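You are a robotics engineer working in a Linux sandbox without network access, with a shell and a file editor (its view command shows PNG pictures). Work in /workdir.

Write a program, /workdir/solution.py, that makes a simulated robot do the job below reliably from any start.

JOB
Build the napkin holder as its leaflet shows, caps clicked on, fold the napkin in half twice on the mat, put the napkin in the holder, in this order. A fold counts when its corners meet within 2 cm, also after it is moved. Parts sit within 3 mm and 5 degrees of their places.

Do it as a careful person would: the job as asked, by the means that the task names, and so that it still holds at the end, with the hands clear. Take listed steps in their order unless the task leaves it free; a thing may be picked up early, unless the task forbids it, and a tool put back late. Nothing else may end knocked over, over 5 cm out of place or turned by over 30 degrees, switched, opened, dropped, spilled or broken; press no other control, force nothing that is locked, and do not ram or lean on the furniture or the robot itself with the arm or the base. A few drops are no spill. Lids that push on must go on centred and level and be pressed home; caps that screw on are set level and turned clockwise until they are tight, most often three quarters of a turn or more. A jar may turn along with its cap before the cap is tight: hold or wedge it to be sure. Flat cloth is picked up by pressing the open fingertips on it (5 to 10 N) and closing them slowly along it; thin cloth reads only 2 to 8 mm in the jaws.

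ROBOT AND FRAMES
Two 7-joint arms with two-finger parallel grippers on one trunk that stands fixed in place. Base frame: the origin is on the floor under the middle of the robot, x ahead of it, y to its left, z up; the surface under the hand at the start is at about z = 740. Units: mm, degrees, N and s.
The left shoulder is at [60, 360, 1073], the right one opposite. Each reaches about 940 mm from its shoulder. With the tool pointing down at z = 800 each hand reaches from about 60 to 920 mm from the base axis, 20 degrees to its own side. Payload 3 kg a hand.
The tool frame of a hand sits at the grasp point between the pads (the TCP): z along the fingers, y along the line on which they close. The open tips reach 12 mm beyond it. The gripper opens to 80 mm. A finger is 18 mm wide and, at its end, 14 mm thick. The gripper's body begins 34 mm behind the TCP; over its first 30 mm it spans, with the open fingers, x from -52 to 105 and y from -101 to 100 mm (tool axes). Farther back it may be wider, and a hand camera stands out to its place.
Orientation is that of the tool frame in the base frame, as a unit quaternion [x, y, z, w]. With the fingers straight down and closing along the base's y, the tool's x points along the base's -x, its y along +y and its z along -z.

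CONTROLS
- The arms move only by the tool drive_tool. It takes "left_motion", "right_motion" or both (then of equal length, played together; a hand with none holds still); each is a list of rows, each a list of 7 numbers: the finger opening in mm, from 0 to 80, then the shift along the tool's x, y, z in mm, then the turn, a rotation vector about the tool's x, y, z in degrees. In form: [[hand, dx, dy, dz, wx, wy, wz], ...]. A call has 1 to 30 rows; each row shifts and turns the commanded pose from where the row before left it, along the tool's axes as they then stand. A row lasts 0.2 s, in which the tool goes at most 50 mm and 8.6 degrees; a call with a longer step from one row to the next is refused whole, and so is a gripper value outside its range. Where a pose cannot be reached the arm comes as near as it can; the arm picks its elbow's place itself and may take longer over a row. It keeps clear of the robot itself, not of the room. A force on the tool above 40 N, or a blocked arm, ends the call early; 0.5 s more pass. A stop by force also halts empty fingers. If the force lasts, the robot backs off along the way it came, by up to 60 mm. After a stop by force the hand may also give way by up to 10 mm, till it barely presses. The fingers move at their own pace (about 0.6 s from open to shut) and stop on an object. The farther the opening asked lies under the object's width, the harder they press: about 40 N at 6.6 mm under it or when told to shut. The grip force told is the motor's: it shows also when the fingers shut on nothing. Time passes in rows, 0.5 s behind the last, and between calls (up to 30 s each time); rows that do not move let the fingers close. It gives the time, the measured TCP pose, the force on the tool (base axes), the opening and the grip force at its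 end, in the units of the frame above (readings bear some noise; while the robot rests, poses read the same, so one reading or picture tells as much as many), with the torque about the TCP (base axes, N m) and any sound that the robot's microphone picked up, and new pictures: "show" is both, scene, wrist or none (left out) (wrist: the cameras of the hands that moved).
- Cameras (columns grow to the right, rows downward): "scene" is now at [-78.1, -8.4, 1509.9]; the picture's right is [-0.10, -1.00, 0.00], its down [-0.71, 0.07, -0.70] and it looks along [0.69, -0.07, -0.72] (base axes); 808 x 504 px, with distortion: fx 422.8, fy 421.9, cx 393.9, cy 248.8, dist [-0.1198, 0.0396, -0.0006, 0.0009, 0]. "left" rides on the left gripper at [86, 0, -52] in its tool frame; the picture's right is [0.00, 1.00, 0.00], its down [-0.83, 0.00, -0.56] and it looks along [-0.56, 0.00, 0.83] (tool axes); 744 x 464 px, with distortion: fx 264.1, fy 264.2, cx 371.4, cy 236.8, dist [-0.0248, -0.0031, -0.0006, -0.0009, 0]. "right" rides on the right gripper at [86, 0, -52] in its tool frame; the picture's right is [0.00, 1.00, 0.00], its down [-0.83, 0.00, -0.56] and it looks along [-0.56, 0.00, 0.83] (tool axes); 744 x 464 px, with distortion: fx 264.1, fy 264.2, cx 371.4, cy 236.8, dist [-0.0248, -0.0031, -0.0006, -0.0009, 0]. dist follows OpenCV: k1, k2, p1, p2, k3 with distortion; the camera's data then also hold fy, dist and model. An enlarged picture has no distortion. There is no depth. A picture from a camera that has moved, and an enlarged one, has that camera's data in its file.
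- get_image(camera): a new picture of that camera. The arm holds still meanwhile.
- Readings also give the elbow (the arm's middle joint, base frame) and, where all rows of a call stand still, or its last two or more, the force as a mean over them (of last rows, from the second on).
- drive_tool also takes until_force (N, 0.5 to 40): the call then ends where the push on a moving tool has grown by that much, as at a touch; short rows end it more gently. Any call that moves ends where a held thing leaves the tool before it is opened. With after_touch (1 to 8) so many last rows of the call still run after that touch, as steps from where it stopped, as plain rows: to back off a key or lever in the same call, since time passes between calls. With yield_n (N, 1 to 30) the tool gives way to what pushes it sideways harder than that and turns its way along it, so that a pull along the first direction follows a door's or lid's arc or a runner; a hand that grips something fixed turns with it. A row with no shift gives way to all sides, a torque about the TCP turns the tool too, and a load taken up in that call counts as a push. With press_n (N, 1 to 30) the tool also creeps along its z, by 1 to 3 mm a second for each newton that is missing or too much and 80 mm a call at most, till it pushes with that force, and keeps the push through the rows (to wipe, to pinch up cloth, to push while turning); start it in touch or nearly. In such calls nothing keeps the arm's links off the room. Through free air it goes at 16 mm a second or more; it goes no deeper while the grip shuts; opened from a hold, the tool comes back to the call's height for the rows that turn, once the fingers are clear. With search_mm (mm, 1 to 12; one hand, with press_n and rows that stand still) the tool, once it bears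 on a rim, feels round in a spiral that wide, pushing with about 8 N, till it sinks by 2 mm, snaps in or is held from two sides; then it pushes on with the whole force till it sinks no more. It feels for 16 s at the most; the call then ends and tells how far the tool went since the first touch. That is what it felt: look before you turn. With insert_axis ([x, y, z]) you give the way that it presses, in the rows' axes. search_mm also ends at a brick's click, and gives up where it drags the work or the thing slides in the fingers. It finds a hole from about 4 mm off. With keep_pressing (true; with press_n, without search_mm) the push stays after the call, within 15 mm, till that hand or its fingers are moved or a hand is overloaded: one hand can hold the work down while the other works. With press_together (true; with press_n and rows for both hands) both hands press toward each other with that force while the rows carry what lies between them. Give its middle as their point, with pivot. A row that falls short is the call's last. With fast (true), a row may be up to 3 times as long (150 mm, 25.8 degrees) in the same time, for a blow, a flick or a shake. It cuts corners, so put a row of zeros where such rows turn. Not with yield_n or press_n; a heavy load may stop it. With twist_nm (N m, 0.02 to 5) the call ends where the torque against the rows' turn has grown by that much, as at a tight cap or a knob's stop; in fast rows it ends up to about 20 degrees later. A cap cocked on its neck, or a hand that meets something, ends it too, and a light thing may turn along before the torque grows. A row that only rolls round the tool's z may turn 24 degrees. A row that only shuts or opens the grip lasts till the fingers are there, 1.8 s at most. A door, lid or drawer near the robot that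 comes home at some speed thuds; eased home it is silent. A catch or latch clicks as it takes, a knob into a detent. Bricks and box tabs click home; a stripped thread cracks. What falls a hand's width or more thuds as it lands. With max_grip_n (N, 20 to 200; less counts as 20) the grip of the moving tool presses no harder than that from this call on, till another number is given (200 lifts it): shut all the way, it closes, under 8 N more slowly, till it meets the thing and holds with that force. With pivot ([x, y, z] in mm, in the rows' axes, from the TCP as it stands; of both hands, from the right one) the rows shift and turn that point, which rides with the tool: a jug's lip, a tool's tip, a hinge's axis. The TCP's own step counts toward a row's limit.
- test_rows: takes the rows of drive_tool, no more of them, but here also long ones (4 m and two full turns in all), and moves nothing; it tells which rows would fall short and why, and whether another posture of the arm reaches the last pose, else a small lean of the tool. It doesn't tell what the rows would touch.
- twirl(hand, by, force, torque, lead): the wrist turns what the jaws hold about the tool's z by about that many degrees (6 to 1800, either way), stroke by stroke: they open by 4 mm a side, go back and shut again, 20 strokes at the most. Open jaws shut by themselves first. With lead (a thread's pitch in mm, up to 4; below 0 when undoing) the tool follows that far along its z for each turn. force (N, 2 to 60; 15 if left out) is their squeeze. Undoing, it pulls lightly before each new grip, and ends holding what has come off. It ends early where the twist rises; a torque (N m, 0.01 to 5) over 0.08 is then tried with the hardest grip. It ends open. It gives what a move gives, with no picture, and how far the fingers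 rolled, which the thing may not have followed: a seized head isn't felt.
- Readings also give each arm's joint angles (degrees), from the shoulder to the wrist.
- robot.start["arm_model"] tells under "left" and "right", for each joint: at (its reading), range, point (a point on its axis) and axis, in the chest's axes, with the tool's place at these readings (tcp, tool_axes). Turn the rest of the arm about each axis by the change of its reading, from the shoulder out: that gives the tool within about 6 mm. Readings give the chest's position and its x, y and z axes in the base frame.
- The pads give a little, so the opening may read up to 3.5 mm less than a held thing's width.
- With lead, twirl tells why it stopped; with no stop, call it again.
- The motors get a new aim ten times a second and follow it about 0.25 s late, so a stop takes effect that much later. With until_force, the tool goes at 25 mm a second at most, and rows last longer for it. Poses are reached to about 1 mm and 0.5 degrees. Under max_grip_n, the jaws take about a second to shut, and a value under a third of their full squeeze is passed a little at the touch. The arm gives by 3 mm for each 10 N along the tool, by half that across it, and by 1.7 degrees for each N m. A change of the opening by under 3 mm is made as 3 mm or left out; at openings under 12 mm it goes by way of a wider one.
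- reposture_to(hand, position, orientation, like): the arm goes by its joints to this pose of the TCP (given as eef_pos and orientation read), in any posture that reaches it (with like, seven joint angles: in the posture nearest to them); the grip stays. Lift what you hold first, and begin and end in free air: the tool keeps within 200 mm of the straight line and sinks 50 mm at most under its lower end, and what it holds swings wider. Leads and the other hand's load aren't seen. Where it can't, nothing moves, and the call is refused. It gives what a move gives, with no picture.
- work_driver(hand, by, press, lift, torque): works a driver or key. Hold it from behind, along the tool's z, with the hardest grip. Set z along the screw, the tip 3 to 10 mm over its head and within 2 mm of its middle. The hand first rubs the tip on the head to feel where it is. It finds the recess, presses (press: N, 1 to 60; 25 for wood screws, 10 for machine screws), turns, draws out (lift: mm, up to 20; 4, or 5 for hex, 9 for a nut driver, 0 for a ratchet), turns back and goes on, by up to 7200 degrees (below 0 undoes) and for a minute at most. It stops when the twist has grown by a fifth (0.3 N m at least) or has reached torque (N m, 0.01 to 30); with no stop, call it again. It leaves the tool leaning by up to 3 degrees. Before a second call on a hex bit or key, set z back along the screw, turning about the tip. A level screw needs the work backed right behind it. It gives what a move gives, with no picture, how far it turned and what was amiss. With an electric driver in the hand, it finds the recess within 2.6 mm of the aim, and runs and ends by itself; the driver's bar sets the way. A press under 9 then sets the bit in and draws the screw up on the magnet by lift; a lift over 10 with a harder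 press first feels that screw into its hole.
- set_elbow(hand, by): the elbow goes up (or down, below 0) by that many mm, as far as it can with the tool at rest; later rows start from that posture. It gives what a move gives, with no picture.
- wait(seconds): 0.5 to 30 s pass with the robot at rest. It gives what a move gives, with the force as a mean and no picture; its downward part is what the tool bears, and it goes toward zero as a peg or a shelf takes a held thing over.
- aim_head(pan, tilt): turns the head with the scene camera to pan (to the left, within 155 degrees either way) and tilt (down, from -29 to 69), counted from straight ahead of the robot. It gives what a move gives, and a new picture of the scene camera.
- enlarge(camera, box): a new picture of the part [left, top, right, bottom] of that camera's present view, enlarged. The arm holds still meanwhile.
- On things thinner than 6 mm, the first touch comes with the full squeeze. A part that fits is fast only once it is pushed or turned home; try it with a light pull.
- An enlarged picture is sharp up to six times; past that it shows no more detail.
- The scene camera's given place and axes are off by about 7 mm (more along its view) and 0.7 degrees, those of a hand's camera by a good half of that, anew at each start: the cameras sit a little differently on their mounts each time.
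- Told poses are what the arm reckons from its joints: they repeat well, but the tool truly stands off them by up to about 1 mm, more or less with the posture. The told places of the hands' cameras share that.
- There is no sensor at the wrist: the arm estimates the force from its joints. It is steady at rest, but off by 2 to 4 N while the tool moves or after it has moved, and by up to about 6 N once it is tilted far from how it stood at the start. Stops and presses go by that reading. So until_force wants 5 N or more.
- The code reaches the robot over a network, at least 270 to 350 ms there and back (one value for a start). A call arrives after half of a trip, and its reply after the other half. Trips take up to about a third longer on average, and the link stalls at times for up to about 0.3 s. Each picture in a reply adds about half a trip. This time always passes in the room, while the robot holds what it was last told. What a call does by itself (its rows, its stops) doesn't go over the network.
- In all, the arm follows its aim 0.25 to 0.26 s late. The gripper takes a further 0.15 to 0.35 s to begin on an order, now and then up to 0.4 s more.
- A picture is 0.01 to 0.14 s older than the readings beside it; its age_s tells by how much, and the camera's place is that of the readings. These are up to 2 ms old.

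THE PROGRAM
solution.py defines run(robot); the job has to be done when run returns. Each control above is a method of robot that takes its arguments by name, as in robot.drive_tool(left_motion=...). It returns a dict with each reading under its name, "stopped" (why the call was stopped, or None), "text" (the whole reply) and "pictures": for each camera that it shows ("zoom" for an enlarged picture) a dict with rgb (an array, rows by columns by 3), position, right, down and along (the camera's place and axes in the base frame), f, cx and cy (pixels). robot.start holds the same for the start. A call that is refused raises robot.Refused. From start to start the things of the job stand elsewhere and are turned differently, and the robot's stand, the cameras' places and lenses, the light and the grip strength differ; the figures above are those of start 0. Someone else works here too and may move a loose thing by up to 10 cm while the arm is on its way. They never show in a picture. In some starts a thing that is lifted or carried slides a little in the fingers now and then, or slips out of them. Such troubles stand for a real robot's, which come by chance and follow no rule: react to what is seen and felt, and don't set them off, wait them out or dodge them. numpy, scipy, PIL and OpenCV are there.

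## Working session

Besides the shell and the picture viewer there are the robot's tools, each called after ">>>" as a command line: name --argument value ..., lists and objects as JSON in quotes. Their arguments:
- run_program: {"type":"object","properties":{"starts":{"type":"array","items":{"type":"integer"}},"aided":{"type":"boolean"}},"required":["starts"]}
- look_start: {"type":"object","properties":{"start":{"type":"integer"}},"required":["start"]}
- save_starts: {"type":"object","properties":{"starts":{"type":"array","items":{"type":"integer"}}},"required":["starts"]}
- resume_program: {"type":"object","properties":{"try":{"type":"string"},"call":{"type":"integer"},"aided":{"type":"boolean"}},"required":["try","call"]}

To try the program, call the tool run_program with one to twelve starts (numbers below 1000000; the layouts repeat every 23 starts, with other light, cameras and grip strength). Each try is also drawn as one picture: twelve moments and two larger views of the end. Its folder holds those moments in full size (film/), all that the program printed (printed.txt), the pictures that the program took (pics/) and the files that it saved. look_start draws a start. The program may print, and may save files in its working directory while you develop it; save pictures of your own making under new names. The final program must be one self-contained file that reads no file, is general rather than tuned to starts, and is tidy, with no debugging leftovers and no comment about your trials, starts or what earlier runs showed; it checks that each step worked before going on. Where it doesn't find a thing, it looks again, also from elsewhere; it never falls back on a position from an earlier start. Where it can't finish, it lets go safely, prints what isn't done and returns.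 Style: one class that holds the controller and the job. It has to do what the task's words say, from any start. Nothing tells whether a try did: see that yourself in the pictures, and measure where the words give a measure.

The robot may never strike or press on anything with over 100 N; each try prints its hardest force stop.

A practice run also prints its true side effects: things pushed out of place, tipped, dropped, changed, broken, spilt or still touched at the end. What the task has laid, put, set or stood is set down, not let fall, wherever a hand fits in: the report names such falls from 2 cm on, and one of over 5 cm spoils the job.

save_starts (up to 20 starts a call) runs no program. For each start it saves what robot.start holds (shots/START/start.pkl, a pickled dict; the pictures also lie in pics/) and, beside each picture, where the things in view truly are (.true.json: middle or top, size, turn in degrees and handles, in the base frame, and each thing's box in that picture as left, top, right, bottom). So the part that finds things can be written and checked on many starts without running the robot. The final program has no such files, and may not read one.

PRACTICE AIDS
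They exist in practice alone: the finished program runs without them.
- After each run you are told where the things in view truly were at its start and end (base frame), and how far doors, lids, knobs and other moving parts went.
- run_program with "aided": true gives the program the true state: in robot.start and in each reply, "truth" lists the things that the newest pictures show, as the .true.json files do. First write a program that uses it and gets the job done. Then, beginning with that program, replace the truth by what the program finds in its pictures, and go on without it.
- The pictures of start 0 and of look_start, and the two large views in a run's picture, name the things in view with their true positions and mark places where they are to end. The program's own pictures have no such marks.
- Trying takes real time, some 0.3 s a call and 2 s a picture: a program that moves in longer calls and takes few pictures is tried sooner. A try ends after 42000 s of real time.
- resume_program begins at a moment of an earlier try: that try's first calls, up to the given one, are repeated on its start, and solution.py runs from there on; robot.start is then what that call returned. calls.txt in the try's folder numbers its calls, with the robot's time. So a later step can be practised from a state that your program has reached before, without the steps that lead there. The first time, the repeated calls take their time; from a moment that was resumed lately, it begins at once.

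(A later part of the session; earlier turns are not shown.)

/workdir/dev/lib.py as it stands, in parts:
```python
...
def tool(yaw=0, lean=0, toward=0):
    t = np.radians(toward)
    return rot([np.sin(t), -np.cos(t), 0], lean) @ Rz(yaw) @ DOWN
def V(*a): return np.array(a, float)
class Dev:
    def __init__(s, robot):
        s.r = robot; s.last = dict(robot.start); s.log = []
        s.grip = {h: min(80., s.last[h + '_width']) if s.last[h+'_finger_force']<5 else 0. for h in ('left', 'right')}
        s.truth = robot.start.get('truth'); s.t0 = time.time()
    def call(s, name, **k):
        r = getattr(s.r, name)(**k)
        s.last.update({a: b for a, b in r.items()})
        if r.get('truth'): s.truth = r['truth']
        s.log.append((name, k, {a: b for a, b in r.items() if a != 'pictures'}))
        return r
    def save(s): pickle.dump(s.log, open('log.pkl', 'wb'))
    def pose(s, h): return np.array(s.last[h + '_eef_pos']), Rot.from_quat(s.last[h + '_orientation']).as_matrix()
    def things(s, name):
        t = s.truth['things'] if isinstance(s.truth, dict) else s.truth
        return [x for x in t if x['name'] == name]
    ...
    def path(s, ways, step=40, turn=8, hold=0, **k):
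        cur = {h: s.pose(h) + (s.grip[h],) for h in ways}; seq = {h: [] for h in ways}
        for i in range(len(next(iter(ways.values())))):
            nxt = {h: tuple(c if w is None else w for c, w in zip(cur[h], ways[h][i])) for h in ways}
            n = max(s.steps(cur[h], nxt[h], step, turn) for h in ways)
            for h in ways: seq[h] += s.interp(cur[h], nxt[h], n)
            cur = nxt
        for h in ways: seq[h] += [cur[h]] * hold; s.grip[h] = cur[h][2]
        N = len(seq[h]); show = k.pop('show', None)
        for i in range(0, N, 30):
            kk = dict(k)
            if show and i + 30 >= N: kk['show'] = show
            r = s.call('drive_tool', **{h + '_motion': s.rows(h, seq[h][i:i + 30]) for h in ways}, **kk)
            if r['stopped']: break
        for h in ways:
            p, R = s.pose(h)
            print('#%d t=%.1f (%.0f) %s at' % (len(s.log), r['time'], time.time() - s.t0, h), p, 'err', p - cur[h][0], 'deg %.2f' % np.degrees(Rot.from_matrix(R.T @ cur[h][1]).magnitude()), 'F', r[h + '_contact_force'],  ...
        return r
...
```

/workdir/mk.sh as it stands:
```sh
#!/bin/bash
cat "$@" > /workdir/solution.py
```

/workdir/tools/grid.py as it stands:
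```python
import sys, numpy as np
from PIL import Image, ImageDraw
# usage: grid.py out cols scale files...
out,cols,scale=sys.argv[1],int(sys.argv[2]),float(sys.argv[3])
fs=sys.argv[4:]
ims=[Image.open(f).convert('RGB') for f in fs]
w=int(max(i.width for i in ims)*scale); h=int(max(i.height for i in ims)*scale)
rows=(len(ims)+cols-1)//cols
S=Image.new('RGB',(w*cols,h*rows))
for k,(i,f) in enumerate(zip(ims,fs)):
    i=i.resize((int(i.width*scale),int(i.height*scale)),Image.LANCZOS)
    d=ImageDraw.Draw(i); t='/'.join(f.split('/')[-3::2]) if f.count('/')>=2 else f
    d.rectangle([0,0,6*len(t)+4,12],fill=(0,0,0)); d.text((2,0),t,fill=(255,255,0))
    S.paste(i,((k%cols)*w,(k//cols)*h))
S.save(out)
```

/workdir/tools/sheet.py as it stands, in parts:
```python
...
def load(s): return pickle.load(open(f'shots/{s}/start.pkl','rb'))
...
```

View /workdir/v/a.png

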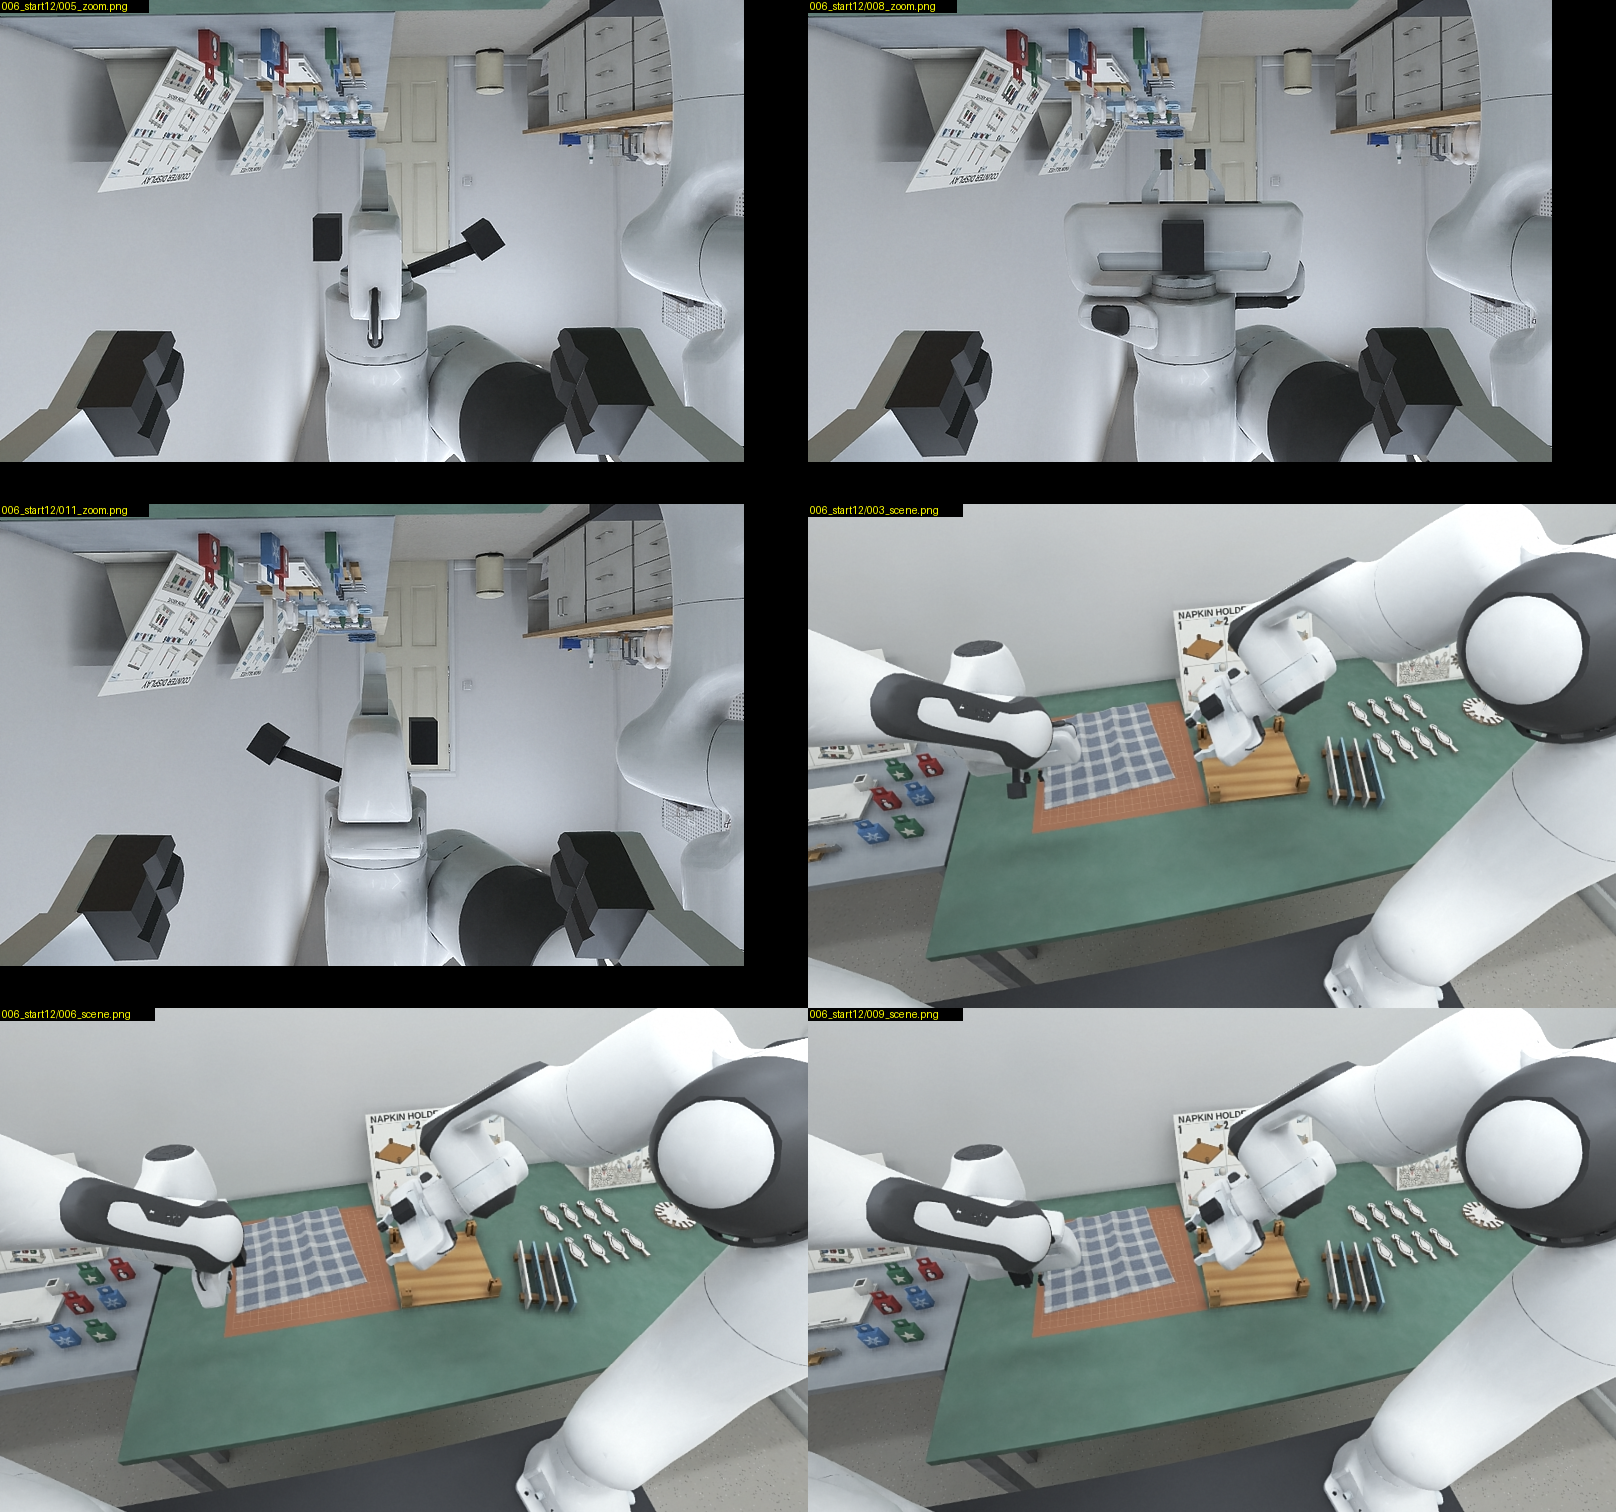

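```bash
cd /workdir; cat > dev/cloth.py <<'E'
def nap(d, tag=''):
    t = d.things('napkin')
    if not t: print(tag, 'no napkin'); return None
    t = t[0]; C = np.array(t['own_corners'])
    D = [np.linalg.norm(C[i] - C[j]) for i, j in ((0, 1), (1, 2), (2, 3), (3, 0), (0, 2), (1, 3))]
    print(tag, 'NAP own', C.astype(int).tolist(), 'out', np.array(t['corners'])[:, :2].astype(int).tolist(), 'top', t['top_z'], 'open', t['lies_open'], 'D', np.round(D).astype(int))
    return C
def at(P, z): return V(P[0], P[1], z)
def unit(v): return v / np.linalg.norm(v)
def ang(v): return np.degrees(np.arctan2(v[1], v[0]))
def dirv(a): return V(np.cos(np.radians(a)), np.sin(np.radians(a)), 0)
def pinch(d, spots, g0=30, f=7, n=8, show=None):
    d.path({h: [(at(P, 800), R, g0)] for h, (P, R) in spots.items()})
    d.path({h: [(at(P, 770), R, g0), (at(P, 757), R, g0)] for h, (P, R) in spots.items()}, step=20)
    rows = [[g0, 0, 0, 0, 0, 0, 0]] * 5 + [[g0 * (1 - k / n), 0, 0, 0, 0, 0, 0] for k in range(1, n + 1)] + [[0] * 7] * 2
    k = {'show': show} if show else {}
    r = d.call('drive_tool', **{h + '_motion': rows for h in spots}, press_n=f, **k)
    for h in spots:
        d.grip[h] = 0
        print('PINCH #%d t=%.1f (%.0f)' % (len(d.log), r['time'], time.time() - d.t0), h, r[h + '_eef_pos'], 'off', np.array(r[h + '_eef_pos'])[:2] - spots[h][0][:2], 'F', r[h + '_contact_force'], 'w', r[h + '_width'], r[h + '_finger_force'], r['stopped'])
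E
cat > dev/e4.py <<'E'
def run(robot):
    d = Dev(robot)
    C = nap(d); NL, NR, FR, FL = C
    my = d.things('mat')[0]['top'][1]
    u = unit(FL - NL + FR - NR); v = unit(NL - NR); yaw = ang(u)
    d.call('aim_head', pan=5, tilt=50)
    pl, pr = NL + 25 * u - 25 * v, NR + 25 * u + 25 * v
    W = np.linalg.norm(pl - pr)
    d.path({'left': [(at(pl, 900), tool(yaw - 90), 20)], 'right': [(at(pr, 900), tool(yaw - 90), 20)]})
    d.path({'left': [(at(pl, 780), None, 20), (at(pl, 757), None, 20)], 'right': [(at(pr, 780), None, 20), (at(pr, 757), None, 20)]})
    r = d.call('drive_tool', left_motion=[[20, 0, 0, 0, 0, 0, 0]] * 4, right_motion=[[20, 0, 0, 0, 0, 0, 0]] * 4, press_n=4)
    print(r['text'])
    zl, zr = d.pose('left')[0][2], d.pose('right')[0][2]
    c = V(560 - 142, my + 20, 0)
    d.path({'left': [(at(c + V(0, W / 2, 0), zl), tool(-90), 20)], 'right': [(at(c - V(0, W / 2, 0), zr), tool(-90), 20)]}, step=15, press_n=4, show='scene')
    nap(d)
    d.path({h: [(at(d.pose(h)[0], 850), None, 30)] for h in ('left', 'right')}, show='scene')
    NL, NR, FR, FL = nap(d)
    a, b = (NL + FL) / 2, (NR + FR) / 2; v = unit(a - b); yaw = ang(v) - 90; u = dirv(yaw)
    pl, pr = a - 18 * v, b + 18 * v
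    d.path({'left': [(at(pl, 850), tool(yaw + 90), 30)], 'right': [(at(pr, 850), tool(yaw - 90), 30)]}, show='both')
    pinch(d, {'left': (pl, tool(yaw + 90)), 'right': (pr, tool(yaw - 90))}, show='both'); nap(d)
    def both(*ways, **k): 
        d.path({'left': [(at(pl + u * x, z), None, None) for x, z in ways], 'right': [(at(pr + u * x, z), None, None) for x, z in ways]}, **k); nap(d)
    both((0, 850), step=15, show='both')
    both((0, 935), step=15, show='both')
    both((150, 935), step=15, hold=3, show='both')
    both((135, 915), (80, 850), step=10, show='both')
    both((0, 775), (-20, 760), step=10, show='both')
    d.path({h: [(None, None, 25)] for h in ('left', 'right')}, hold=2)
    d.path({h: [(at(d.pose(h)[0], 900), None, 30)] for h in ('left', 'right')}, show='both'); nap(d)
    d.save()
E
./mk.sh dev/lib.py dev/cloth.py dev/e4.py
```

```text
(no output)
```

>>> run_program --starts '[12]' --aided true

```text
start 12: the program ran to its end; ended at 51 s after 17 calls; force stops 0; side effects: none; picture: runs/007_start12/film.png
truly, at the start (base frame, mm): holder middle [615.0, -285.0, 768.0], turned 86.0 degrees; snowflake panel middle [530.0, -481.0, 764.0], turned -18.0 degrees; lettered panel middle [519.0, -516.0, 764.0], turned -18.0 degrees; snowflake panel middle [509.0, -550.0, 764.0], turned -18.0 degrees; lettered panel middle [498.0, -584.0, 764.0], turned -18.0 degrees; snow cap middle [782.0, -181.0, 750.0], turned -86.0 degrees; snow cap middle [780.0, -228.0, 750.0], turned -61.0 degrees; snow cap middle [799.0, -310.0, 750.0], turned -96.0 degrees; snow cap middle [798.0, -431.0, 750.0], turned 54.0 degrees; napkin middle [750.0, 99.0, 741.0], its own corners [[564.0, 245.0, 741.0], [601.0, -86.0, 741.0], [935.0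, -42.0, 741.0], [899.0, 275.0, 741.0]], 98% lying open; mat top [710.0, 60.0, 740.0], turned 90.0 degrees; holder top [615.0, -285.0, 748.0], turned -94.0 degrees; panel rest middle [514.0, -533.0, 748.0], turned -108.0 degrees; long snowflake arm middle [585.0, -672.0, 746.0], turned -3.0 degrees; long snowflake arm middle [585.0, -738.0, 746.0], turned 1.0 degrees; long snowflake arm middle [735.0, -672.0, 746.0], turned 3.0 degrees
truly, at the end (base frame, mm): holder middle [615.0, -285.0, 768.0], turned 86.0 degrees; snowflake panel middle [530.0, -481.0, 764.0], turned -18.0 degrees; lettered panel middle [519.0, -516.0, 764.0], turned -18.0 degrees; snowflake panel middle [509.0, -550.0, 764.0], turned -18.0 degrees; lettered panel middle [498.0, -584.0, 764.0], turned -18.0 degrees; snow cap middle [782.0, -181.0, 750.0], turned -86.0 degrees; snow cap middle [780.0, -228.0, 750.0], turned -61.0 degrees; snow cap middle [799.0, -310.0, 750.0], turned -96.0 degrees; snow cap middle [798.0, -431.0, 750.0], turned 54.0 degrees; napkin middle [568.0, 82.0, 741.0], its own corners [[403.0, 250.0, 741.0], [403.0, -88.0, 741.0], [732.0, -84.0, 741.0], [732.0, 245.0, 741.0]], 97% lying open; mat top [710.0, 60.0, 740.0], turned 90.0 degrees; holder top [615.0, -285.0, 748.0], turned -94.0 degrees; star ornament pack middle [550.0, 560.0, 778.0], turned -90.0 degrees; snowflake ornament pack middle [650.0, 560.0, 778.0], turned -84.0 degrees; penguin ornament pack middle [750.0, 560.0, 778.0], turned -87.0 degrees
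 [-2.1, 0.9, 0.4] w 0.0 34.2 stop None 
 NAP own [[403, 250, 741], [403, -88, 741], [732, -84, 741], [732, 245, 741]] out [[403, 250], [403, -88], [732, -84], [732, 245]] top 747.0 open 0.97 D [338 329 329 329 469 468]
#12 t=36.7 (39) left at [561.4 229.2 935.2] err [0.3 0.2 0.2] deg 0.14 F [-0.3, -0.5, 1.4] w 0.0 33.5 stop None 
#12 t=36.7 (39) right at [562.5 -67.1 935.4] err [0.1 0.4 0.4] deg 0.11 F [-1.2, 0.3, -0.8] w 0.0 34.0 stop None 
 NAP own [[403, 250, 741], [403, -88, 741], [732, -84, 741], [732, 245, 741]] out [[403, 250], [403, -88], [732, -84], [732, 245]] top 747.0 open 0.97 D [338 329 329 329 469 468]
#13 t=38.7 (41) left at [589.9 227.3 935.6] err [-121.2   -2.4    0.6] deg 0.58 F [1.0, -1.1, 0.3] w 0.0 34.5 stop None 
#13 t=38.7 (41) right at [607.2 -66.4 935.3] err [-105.2    0.4    0.3] deg 0.18 F [-0.9, 1.1, 2.8] w 0.0 33.7 stop None 
 NAP own [[403, 250, 741], [403, -88, 741], [732, -84, 741], [732, 245, 741]] out [[403, 250], [403, -88], [732, -84], [732, 245]] top 747.0 open 0.97 D [338 329 329 329 469 468]
#14 t=40.6 (43) left at [598.4 225.7 933.8] err [-42.7  -3.7  83.8] deg 0.57 F [0.8, 0.7, 1.4] w 0.0 34.1 stop None 
#14 t=40.6 (43) right at [623.8 -67.3 932. ] err [-18.6  -0.2  82. ] deg 0.08 F [-0.7, 1.8, 2.8] w 0.0 34.1 stop None 
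 NAP own [[403, 250, 741], [403, -88, 741], [732, -84, 741], [732, 245, 741]] out [[403, 250], [403, -88], [732, -84], [732, 245]] top 747.0 open 0.97 D [338 329 329 329 469 468]
#15 t=46.0 (46) left at [541.  230.1 759.9] err [-0.1  1.2 -0.1] deg 0.11 F [0.0, -1.7, 1.9] w 0.0 34.0 stop None 
#15 t=46.0 (46) right at [542.3 -68.2 760.3] err [-0.1 -0.6  0.3] deg 0.18 F [-0.5, 1.2, 1.0] w 0.0 34.1 stop None 
 NAP own [[403, 250, 741], [403, -88, 741], [732, -84, 741], [732, 245, 741]] out [[403, 250], [403, -88], [732, -84], [732, 245]] top 747.0 open 0.97 D [338 329 329 329 469 468]
#16 t=48.4 (47) left at [541.  230.1 759.9] err [0. 0. 0.] deg 0.00 F [0.1, -1.9, 1.7] w 25.1 0.1 stop None 
#16 t=48.4 (47) right at [542.3 -68.1 760.4] err [0.  0.1 0.1] deg 0.16 F [-0.4, 1.3, 0.9] w 25.1 0.0 stop None 
#17 t=50.1 (49) left at [541.4 230.2 900.7] err [0.4 0.1 0.7] deg 0.00 F [0.3, 0.2, 3.0] w 30.1 0.0 stop None 
#17 t=50.1 (49) right at [541.8 -68.5 899.5] err [-0.5 -0.4 -0.5] deg 0.18 F [-2.0, 1.6, 0.9] w 30.1 0.1 stop None 
 NAP own [[403, 250, 741], [403, -88, 741], [732, -84, 741], [732, 245, 741]] out [[403, 250], [403, -88], [732, -84], [732, 245]] top 747.0 open 0.97 D [338 329 329 329 469 468]
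```

```bash
cd /workdir; R=runs/007_start12; cut -c1-220 $R/printed.txt | head -62; P=$R/pics; python3 -c "
import pickle
L=pickle.load(open('$R/log.pkl','rb'))
for i in (8,12,): print(L[i][2]['text'])
"; python3 tools/grid.py v/a.png 3 0.7 $(ls $P/*.png | sed -n 5,16p)
```

```text
 NAP own [[564, 245, 741], [601, -86, 741], [935, -42, 741], [899, 275, 741]] out [[564, 245], [601, -86], [935, -42], [899, 275]] top 751.0 open 0.98 D [333 337 319 336 469 468]
#2 t=5.1 (2) left at [591.9 221.9 900.5] err [ 0.3 -1.   0.5] deg 0.36 F [-0.1, -1.9, -0.3] w 19.5 0.0 stop None 
#2 t=5.1 (2) right at [623.5 -58.5 900. ] err [ 0.4 -0.1  0. ] deg 0.16 F [-1.4, 2.2, 0.9] w 19.8 0.1 stop None 
#3 t=7.0 (3) left at [591.9 223.4 757.4] err [0.3 0.5 0.4] deg 0.00 F [0.7, -0.1, 0.9] w 19.5 0.1 stop None 
#3 t=7.0 (3) right at [623.1 -58.1 757.3] err [0.  0.3 0.3] deg 0.11 F [0.4, 1.4, -0.2] w 19.8 0.0 stop None 
time: 8.7
left_eef_pos: [592.1, 223.1, 754.1]
left_orientation: [0.668, 0.744, -0.001, 0.001]
left_contact_force: [-1.0, 2.4, 5.9]
left_mean force: [-0.69, 1.84, 3.87]
left_moment: [-0.3, -0.06, 0.06]
left_width: 19.5
left_finger_force: 0.0
left_joint angles: [14.3, 34.0, 0.1, 124.8, 0.5, 21.1, -69.9]
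left_elbow: [297.0, 299.0, 1289.0]
right_eef_pos: [623.0, -58.1, 752.4]
right_orientation: [0.667, 0.745, 0.001, 0.0]
right_contact_force: [-1.6, 1.4, 1.7]
right_mean force: [-0.88, 1.04, 0.7]
right_moment: [-0.13, -0.09, 0.06]
right_width: 19.8
right_finger_force: 0.0
right_joint angles: [33.9, 44.2, -5.7, 104.3, 7.5, 31.8, 107.0]
right_elbow: [296.0, -210.9, 1242.0]
left joints allow a turn about the tool's z of: [180.0, -230.0]
right joints allow a turn about the tool's z of: [40.0, -360.0]
chest position: [-0.1, 0.1, 1073.0]
chest axes: [[1.0, 0.0, 0.0002], [0.0, 1.0, 0.0], [-0.0002, 0.0, 1.0]]
head pan, tilt: [5.0, 50.1]
#5 t=12.5 (16) left at [417.3 222.2 754.2] err [-0.7  0.7  0.1] deg 0.00 F [0.4, 0.3, 3.5] w 19.5 0.1 stop None 
#5 t=12.5 (16) right at [418.3 -61.6 752.5] err [ 0.3 -0.1  0.1] deg 0.40 F [-0.7, 3.1, 2.5] w 19.8 0.0 stop None 
 NAP own [[393, 247, 740], [394, -86, 741], [731, -84, 741], [729, 246, 741]] out [[393, 247], [394, -86], [731, -84], [729, 246]] top 747.0 open 0.98 D [333 337 330 336 473 472]
#6 t=14.1 (18) left at [417.8 221.9 848.1] err [ 0.5 -0.3 -1.9] deg 0.11 F [-0.6, -1.1, 2.4] w 29.4 0.2 stop None 
#6 t=14.1 (18) right at [418.3 -62.  848.7] err [ 0.  -0.4 -1.3] deg 0.16 F [-0.8, 2.7, -1.1] w 29.8 0.1 stop None 
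 NAP own [[393, 248, 741], [394, -87, 741], [731, -84, 741], [729, 246, 741]] out [[393, 248], [394, -87], [731, -84], [729, 246]] top 747.0 open 0.98 D [335 337 330 336 474 472]
#7 t=20.7 (21) left at [560.6 228.6 850.7] err [-0.5 -0.4  0.7] deg 0.28 F [-1.5, 0.3, 2.7] w 29.4 0.0 stop None 
#7 t=20.7 (21) right at [563.3 -67.  851. ] err [0.9 0.5 1. ] deg 0.30 F [-0.6, -0.4, 1.0] w 29.8 0.0 stop None 
#8 t=23.3 (22) left at [560.9 229.6 800.1] err [-0.2  0.6  0.1] deg 0.23 F [-0.8, -1.2, 0.8] w 29.4 0.2 stop None 
#8 t=23.3 (22) right at [562.7 -67.4 800.1] err [0.3 0.1 0.1] deg 0.54 F [-0.6, 1.8, 0.4] w 29.8 0.1 stop None 
#9 t=24.8 (23) left at [560.9 228.5 757.3] err [-0.2 -0.5  0.3] deg 0.34 F [0.6, -0.3, 2.0] w 29.4 0.0 stop None 
#9 t=24.8 (23) right at [562.5 -67.6 757.4] err [ 0.1 -0.1  0.4] deg 0.47 F [0.5, 2.5, 0.3] w 29.8 0.0 stop None 
PINCH #10 t=31.2 (34) left [561.3, 228.6, 754.1] off [ 0.2 -0.4] F [0.2, -1.1, 5.9] w 0.0 33.7 None
PINCH #10 t=31.2 (34) right [562.8, -67.3, 752.4] off [0.4 0.2] F [-1.0, 0.5, 6.5] w 0.0 34.0 None
 NAP own [[405, 251, 741], [404, -88, 741], [732, -84, 741], [729, 246, 741]] out [[405, 251], [404, -88], [732, -84], [729, 246]] top 748.0 open 0.96 D [339 328 330 324 468 466]
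#11 t=34.1 (37) left at [561.1 228.6 847.1] err [ 0.  -0.4 -2.9] deg 0.11 F [-0.4, 0.2, 1.6] w 0.0 33.8 stop None 
#11 t=34.1 (37) right at [562.2 -67.7 845.9] err [-0.2 -0.2 -4.1] deg 0.23 F [-2.1, 0.9, 0.4] w 0.0 34.2 stop None 
 NAP own [[403, 250, 741], [403, -88, 741], [732, -84, 741], [732, 245, 741]] out [[403, 250], [403, -88], [732, -84], [732, 245]] top 747.0 open 0.97 D [338 329 329 329 469 468]
#12 t=36.7 (39) left at [561.4 229.2 935.2] err [0.3 0.2 0.2] deg 0.14 F [-0.3, -0.5, 1.4] w 0.0 33.5 stop None 
#12 t=36.7 (39) right at [562.5 -67.1 935.4] err [0.1 0.4 0.4] deg 0.11 F [-1.2, 0.3, -0.8] w 0.0 34.0 stop None 
 NAP own [[403, 250, 741], [403, -88, 741], [732, -84, 741], [732, 245, 741]] out [[403, 250], [403, -88], [732, -84], [732, 245]] top 747.0 open 0.97 D [338 329 329 329 469 468]
#13 t=38.7 (41) left at [589.9 227.3 935.6] err [-121.2   -2.4    0.6] deg 0.58 F [1.0, -1.1, 0.3] w 0.0 34.5 stop None 
#13 t=38.7 (41) right at [607.2 -66.4 935.3] err [-105.2    0.4    0.3] deg 0.18 F [-0.9, 1.1, 2.8] w 0.0 33.7 stop None 
 NAP own [[403, 250, 741], [403, -88, 741], [732, -84, 741], [732, 245, 741]] out [[403, 250], [403, -88], [732, -84], [732, 245]] top 747.0 open 0.97 D [338 329 329 329 469 468]
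#14 t=40.6 (43) left at [598.4 225.7 933.8] err [-42.7  -3.7  83.8] deg 0.57 F [0.8, 0.7, 1.4] w 0.0 34.1 stop None 
#14 t=40.6 (43) right at [623.8 -67.3 932. ] err [-18.6  -0.2  82. ] deg 0.08 F [-0.7, 1.8, 2.8] w 0.0 34.1 stop None 
 NAP own [[403, 250, 741], [403, -88, 741], [732, -84, 741], [732, 245, 741]] out [[403, 250], [403, -88], [732, -84], [732, 245]] top 747.0 open 0.97 D [338 329 329 329 469 468]
#15 t=46.0 (46) left at [541.  230.1 759.9] err [-0.1  1.2 -0.1] deg 0.11 F [0.0, -1.7, 1.9] w 0.0 34.0 stop None 
#15 t=46.0 (46) right at [542.3 -68.2 760.3] err [-0.1 -0.6  0.3] deg 0.18 F [-0.5, 1.2, 1.0] w 0.0 34.1 stop None 
 NAP own [[403, 250, 741], [403, -88, 741], [732, -84, 741], [732, 245, 741]] out [[403, 250], [403, -88], [732, -84], [732, 245]] top 747.0 open 0.97 D [338 329 329 329 469 468]
#16 t=48.4 (47) left at [541.  230.1 759.9] err [0. 0. 0.] deg 0.00 F [0.1, -1.9, 1.7] w 25.1 0.1 stop None 
#16 t=48.4 (47) right at [542.3 -68.1 760.4] err [0.  0.1 0.1] deg 0.16 F [-0.4, 1.3, 0.9] w 25.1 0.0 stop None 
#17 t=50.1 (49) left at [541.4 230.2 900.7] err [0.4 0.1 0.7] deg 0.00 F [0.3, 0.2, 3.0] w 30.1 0.0 stop None 
time: 24.8
left_eef_pos: [560.9, 228.5, 757.3]
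left_orientation: [0.708, -0.706, 0.002, 0.002]
left_contact_force: [0.6, -0.3, 2.0]
left_moment: [-0.09, -0.08, 0.03]
left_width: 29.4
left_finger_force: 0.0
left_joint angles: [-56.4, 72.1, 67.8, 124.2, -86.5, 61.7, -206.5]
left_elbow: [295.1, 576.1, 1139.9]
right_eef_pos: [562.5, -67.6, 757.4]
right_orientation: [0.703, 0.711, -0.001, 0.002]
right_contact_force: [0.5, 2.5, 0.3]
right_moment: [-0.22, -0.08, 0.05]
right_width: 29.8
right_finger_force: 0.0
right_joint angles: [53.5, 39.8, -21.5, 116.7, 28.7, 28.6, 100.4]
right_elbow: [239.9, -168.1, 1266.9]
left joints allow a turn about the tool's z of: [0.0, -360.0]
right joints allow a turn about the tool's z of: [40.0, -360.0]
chest position: [0.0, 0.1, 1073.0]
chest axes: [[1.0, 0.0, 0.0001], [0.0, 1.0, 0.0], [-0.0001, 0.0, 1.0]]
head pan, tilt: [5.0, 50.1]
time: 38.7
left_eef_pos: [589.9, 227.3, 935.6]
left_orientation: [0.711, -0.703, 0.003, -0.001]
left_contact_force: [1.0, -1.1, 0.3]
left_moment: [0.08, 0.14, -0.06]
left_width: 0.0
left_finger_force: 34.5
left_joint angles: [-58.8, 98.6, 102.6, 120.6, -91.3, 104.9, -208.7]
left_elbow: [292.0, 588.1, 1043.0]
left hand out of reach, approached as far as the arm can: row 3 (row 3: joint 2, 7 at its end (1 is at the shoulder); short by 17.0 mm and 1.0 degrees)
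right_eef_pos: [607.2, -66.4, 935.3]
right_orientation: [0.705, 0.71, -0.001, 0.0]
right_contact_force: [-0.9, 1.1, 2.8]
right_moment: [0.0, -0.1, 0.08]
right_width: 0.0
right_finger_force: 33.7
right_joint angles: [57.9, 25.0, -32.1, 109.9, 17.0, 50.0, 106.7]
right_elbow: [202.0, -216.0, 1329.9]
left joints allow a turn about the tool's z of: [0.0, -320.0]
right joints allow a turn about the tool's z of: [30.0, -360.0]
chest position: [0.0, -0.0, 1073.0]
chest axes: [[1.0, 0.0, 0.0002], [0.0, 1.0, 0.0001], [-0.0002, -0.0001, 1.0]]
head pan, tilt: [5.0, 50.1]
```

View /workdir/v/a.png

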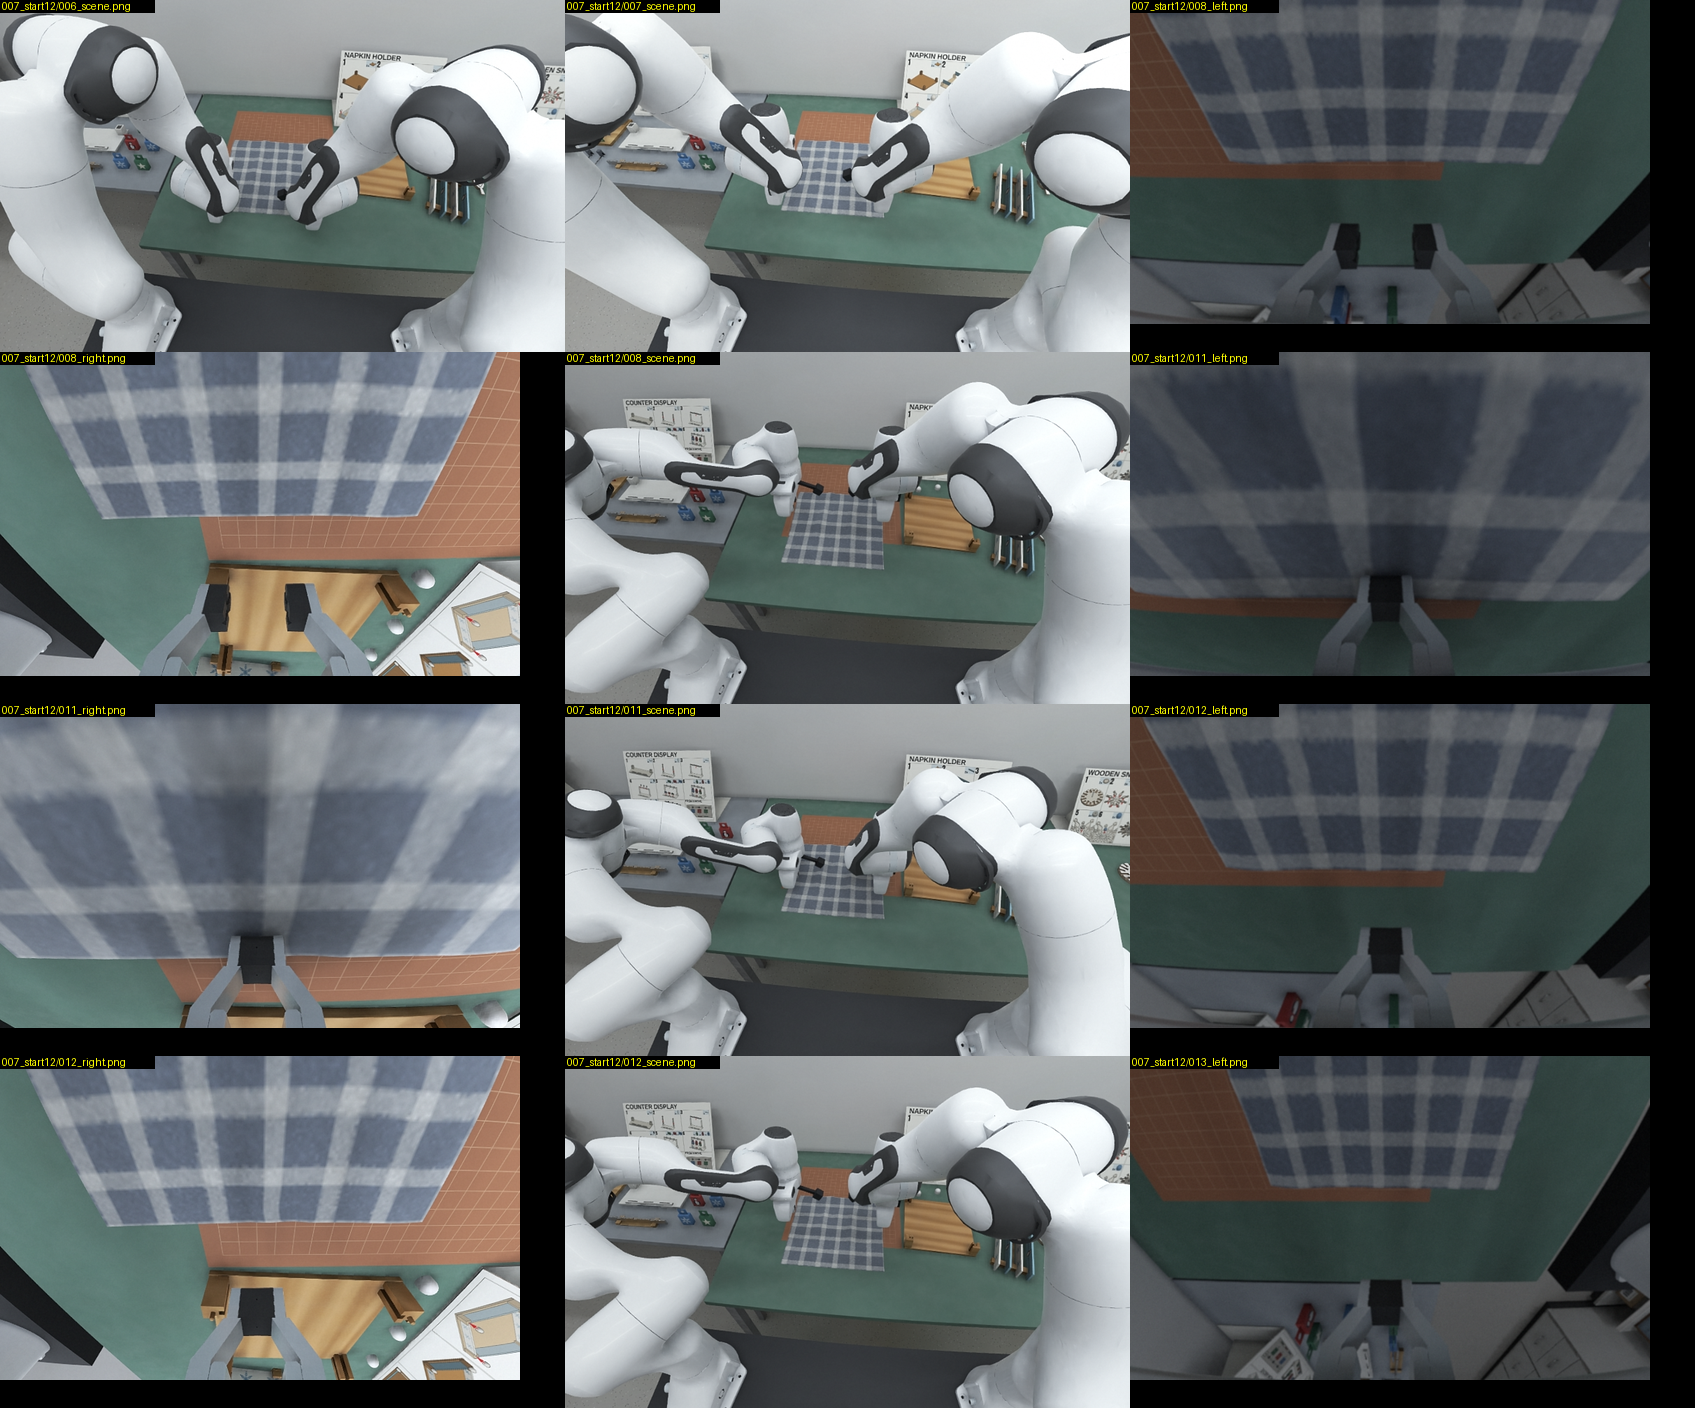

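```bash
cd /workdir; python3 - <<'E'
s=open('dev/cloth.py').read()
i=s.index('def pinch')
s=s[:i]+'''def pinch(d, spots, g0=50, f=7, n=12, show=None, **kk):
    G = g0 if isinstance(g0, dict) else {h: g0 for h in spots}
    d.path({h: [(at(P, 800), R, G[h])] for h, (P, R) in spots.items()})
    d.path({h: [(at(P, 770), R, G[h]), (at(P, 756), R, G[h])] for h, (P, R) in spots.items()}, step=20)
    rows = lambda g0: [[g0, 0, 0, 0, 0, 0, 0]] * 6 + [[g0 * (1 - k / n), 0, 0, 0, 0, 0, 0] for k in range(1, n + 1)] + [[0] * 7] * 2
    k = {'show': show} if show else {}
    r = d.call('drive_tool', **{h + '_motion': rows(G[h]) for h in spots}, press_n=f, **k, **kk)
    for h in spots:
        d.grip[h] = 0
        print('PINCH #%d t=%.1f (%.0f)' % (len(d.log), r['time'], time.time() - d.t0), h, r[h + '_eef_pos'], 'off', np.array(r[h + '_eef_pos'])[:2] - spots[h][0][:2], 'F', r[h + '_contact_force'], 'w', r[h + '_width'], r[h + '_finger_force'], r['stopped'])
'''
open('dev/cloth.py','w').write(s)
s=open('dev/lib.py').read()
s=s.replace("            print('#%d t=%.1f (%.0f) %s at'","            if r['stopped'] or np.linalg.norm(p - cur[h][0]) > 5 or s.verbose: print('#%d t=%.1f (%.0f) %s at'").replace("s.t0 = time.time()","s.t0 = time.time(); s.verbose = False")
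open('dev/lib.py','w').write(s)
E
cat > dev/e5.py <<'E'
def run(robot):
    d = Dev(robot)
    NL, NR, FR, FL = nap(d)
    a, b = (NL + FL) / 2, (NR + FR) / 2; v = unit(a - b); yaw = ang(v) - 90; u = dirv(yaw)
    pl, pr = a - 18 * v, b + 18 * v
    pinch(d, {'left': (pl, tool(yaw - 90)), 'right': (pr, tool(yaw - 90))}, g0={'left': 50, 'right': 50}, show='both'); nap(d)
    def both(*ways, **k): 
        r = d.path({'left': [(at(pl + u * x, z), None, None) for x, z in ways], 'right': [(at(pr + u * x, z), None, None) for x, z in ways]}, **k); nap(d, '#%d w %s %s' % (len(d.log), r['left_width'], r['right_width']))
    both((0, 850), step=15, show='both')
    both((0, 935), step=15, show='both')
    both((150, 935), step=15, hold=3, show='both')
    both((135, 905), (80, 840), step=10, show='both')
    both((0, 775), (-20, 760), step=10, show='both')
    d.path({h: [(None, None, 25)] for h in ('left', 'right')}, hold=2)
    d.path({h: [(at(d.pose(h)[0], 900), None, 30)] for h in ('left', 'right')}, show='both'); nap(d)
    d.save()
E
./mk.sh dev/lib.py dev/cloth.py dev/e5.py
```

```text
(no output)
```

>>> resume_program --try "007_start12" --call 6 --aided true

```text
start 12: the program ran to its end; ended at 53 s after 10 calls; force stops 0; side effects: none; picture: runs/008_start12/film.png
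truly, at the start (base frame, mm): holder middle [615.0, -285.0, 768.0], turned 86.0 degrees; snowflake panel middle [530.0, -481.0, 764.0], turned -18.0 degrees; lettered panel middle [519.0, -516.0, 764.0], turned -18.0 degrees; snowflake panel middle [509.0, -550.0, 764.0], turned -18.0 degrees; lettered panel middle [498.0, -584.0, 764.0], turned -18.0 degrees; snow cap middle [782.0, -181.0, 750.0], turned -86.0 degrees; snow cap middle [780.0, -228.0, 750.0], turned -61.0 degrees; snow cap middle [799.0, -310.0, 750.0], turned -96.0 degrees; snow cap middle [798.0, -431.0, 750.0], turned 54.0 degrees; napkin middle [750.0, 99.0, 741.0], its own corners [[564.0, 245.0, 741.0], [601.0, -86.0, 741.0], [935.0, -42.0, 741.0], [899.0, 275.0, 741.0]], 98% lying open; mat top [710.0, 60.0, 740.0], turned 90.0 degrees; holder top [615.0, -285.0, 748.0], turned -94.0 degrees; panel rest middle [514.0, -533.0, 748.0], turned -108.0 degrees; long snowflake arm middle [585.0, -672.0, 746.0], turned -3.0 degrees; long snowflake arm middle [585.0, -738.0, 746.0], turned 1.0 degrees; long snowflake arm middle [735.0, -672.0, 746.0], turned 3.0 degrees
truly, at the end (base frame, mm): holder middle [615.0, -285.0, 768.0], turned 86.0 degrees; snowflake panel middle [530.0, -481.0, 764.0], turned -18.0 degrees; lettered panel middle [519.0, -516.0, 764.0], turned -18.0 degrees; snowflake panel middle [509.0, -550.0, 764.0], turned -18.0 degrees; lettered panel middle [498.0, -584.0, 764.0], turned -18.0 degrees; snow cap middle [782.0, -181.0, 750.0], turned -86.0 degrees; snow cap middle [780.0, -228.0, 750.0], turned -61.0 degrees; snow cap middle [799.0, -310.0, 750.0], turned -96.0 degrees; snow cap middle [798.0, -431.0, 750.0], turned 54.0 degrees; napkin middle [613.0,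 82.0, 742.0], its own corners [[689.0, 253.0, 741.0], [689.0, -86.0, 741.0], [695.0, -84.0, 741.0], [692.0, 244.0, 742.0]], 50% lying open; mat top [710.0, 60.0, 740.0], turned 90.0 degrees; holder top [615.0, -285.0, 748.0], turned -94.0 degrees; star ornament pack middle [550.0, 560.0, 778.0], turned -90.0 degrees; snowflake ornament pack middle [650.0, 560.0, 778.0], turned -84.0 degrees; penguin ornament pack middle [750.0, 560.0, 778.0], turned -87.0 degrees
 NAP own [[393, 248, 741], [394, -87, 741], [731, -84, 741], [729, 246, 741]] out [[393, 248], [394, -87], [731, -84], [729, 246]] top 747.0 open 0.98 D [335 337 330 336 474 472]
PINCH #3 t=29.7 (21) left [562.0, 228.8, 754.2] off [ 0.9 -0.2] F [-0.7, -0.5, 8.3] w 1.9 44.0 None
PINCH #3 t=29.7 (21) right [563.6, -67.2, 752.7] off [1.2 0.3] F [-0.4, 1.2, 6.5] w 1.9 43.6 None
 NAP own [[417, 251, 741], [419, -88, 741], [713, -86, 741], [709, 247, 741]] out [[417, 251], [419, -88], [713, -86], [709, 247]] top 762.0 open 0.89 D [339 294 333 292 449 443]
#4 w 1.9 1.9 NAP own [[465, 249, 741], [466, -88, 741], [659, -85, 741], [654, 243, 741]] out [[465, 249], [466, -88], [659, -85], [654, 243]] top 851.0 open 0.56 D [337 193 328 189 386 381]
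#5 w 1.9 1.9 NAP own [[563, 250, 769], [560, -87, 770], [562, -86, 770], [564, 244, 770]] out [[560, 249], [558, -86], [563, -86], [563, 250]] top 938.0 open 0.09 D [337   2 330   6 336 331]
#6 w 1.9 1.9 NAP own [[716, 250, 770], [714, -87, 773], [717, -86, 772], [718, 244, 771]] out [[709, 245], [712, -86], [717, -86], [716, 250]] top 940.0 open 0.1 D [337   3 330   6 336 331]
#7 w 1.9 1.9 NAP own [[703, 251, 741], [698, -88, 741], [706, -85, 741], [704, 242, 742]] out [[631, 248], [633, -86], [706, -85], [703, 251]] top 845.0 open 0.25 D [339   9 327   9 336 330]
#8 w 1.9 1.9 NAP own [[689, 253, 741], [689, -86, 741], [694, -84, 741], [691, 244, 742]] out [[540, 246], [543, -83], [694, -84], [689, 253]] top 765.0 open 0.49 D [339   5 328   9 337 330]
 NAP own [[689, 253, 741], [689, -86, 741], [695, -84, 741], [692, 244, 742]] out [[527, 248], [527, -84], [695, -84], [689, 253]] top 755.0 open 0.5 D [339   6 328  10 337 330]
```

```bash
cd /workdir; R=runs/008_start12; P=$R/pics; cat $R/calls.txt | tail -12; python3 tools/grid.py v/a.png 3 0.7 $(ls $P/*.png | tail -21 | sed -n '1,3p;7,9p;13,21p')
```

```text
5 12.5 s drive_tool
6 14.1 s drive_tool
7 16.0 s drive_tool
8 17.5 s drive_tool
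9 29.7 s drive_tool
10 32.6 s drive_tool
11 35.2 s drive_tool
12 39.4 s drive_tool
13 43.5 s drive_tool
14 47.7 s drive_tool
15 50.2 s drive_tool
16 51.8 s drive_tool
```

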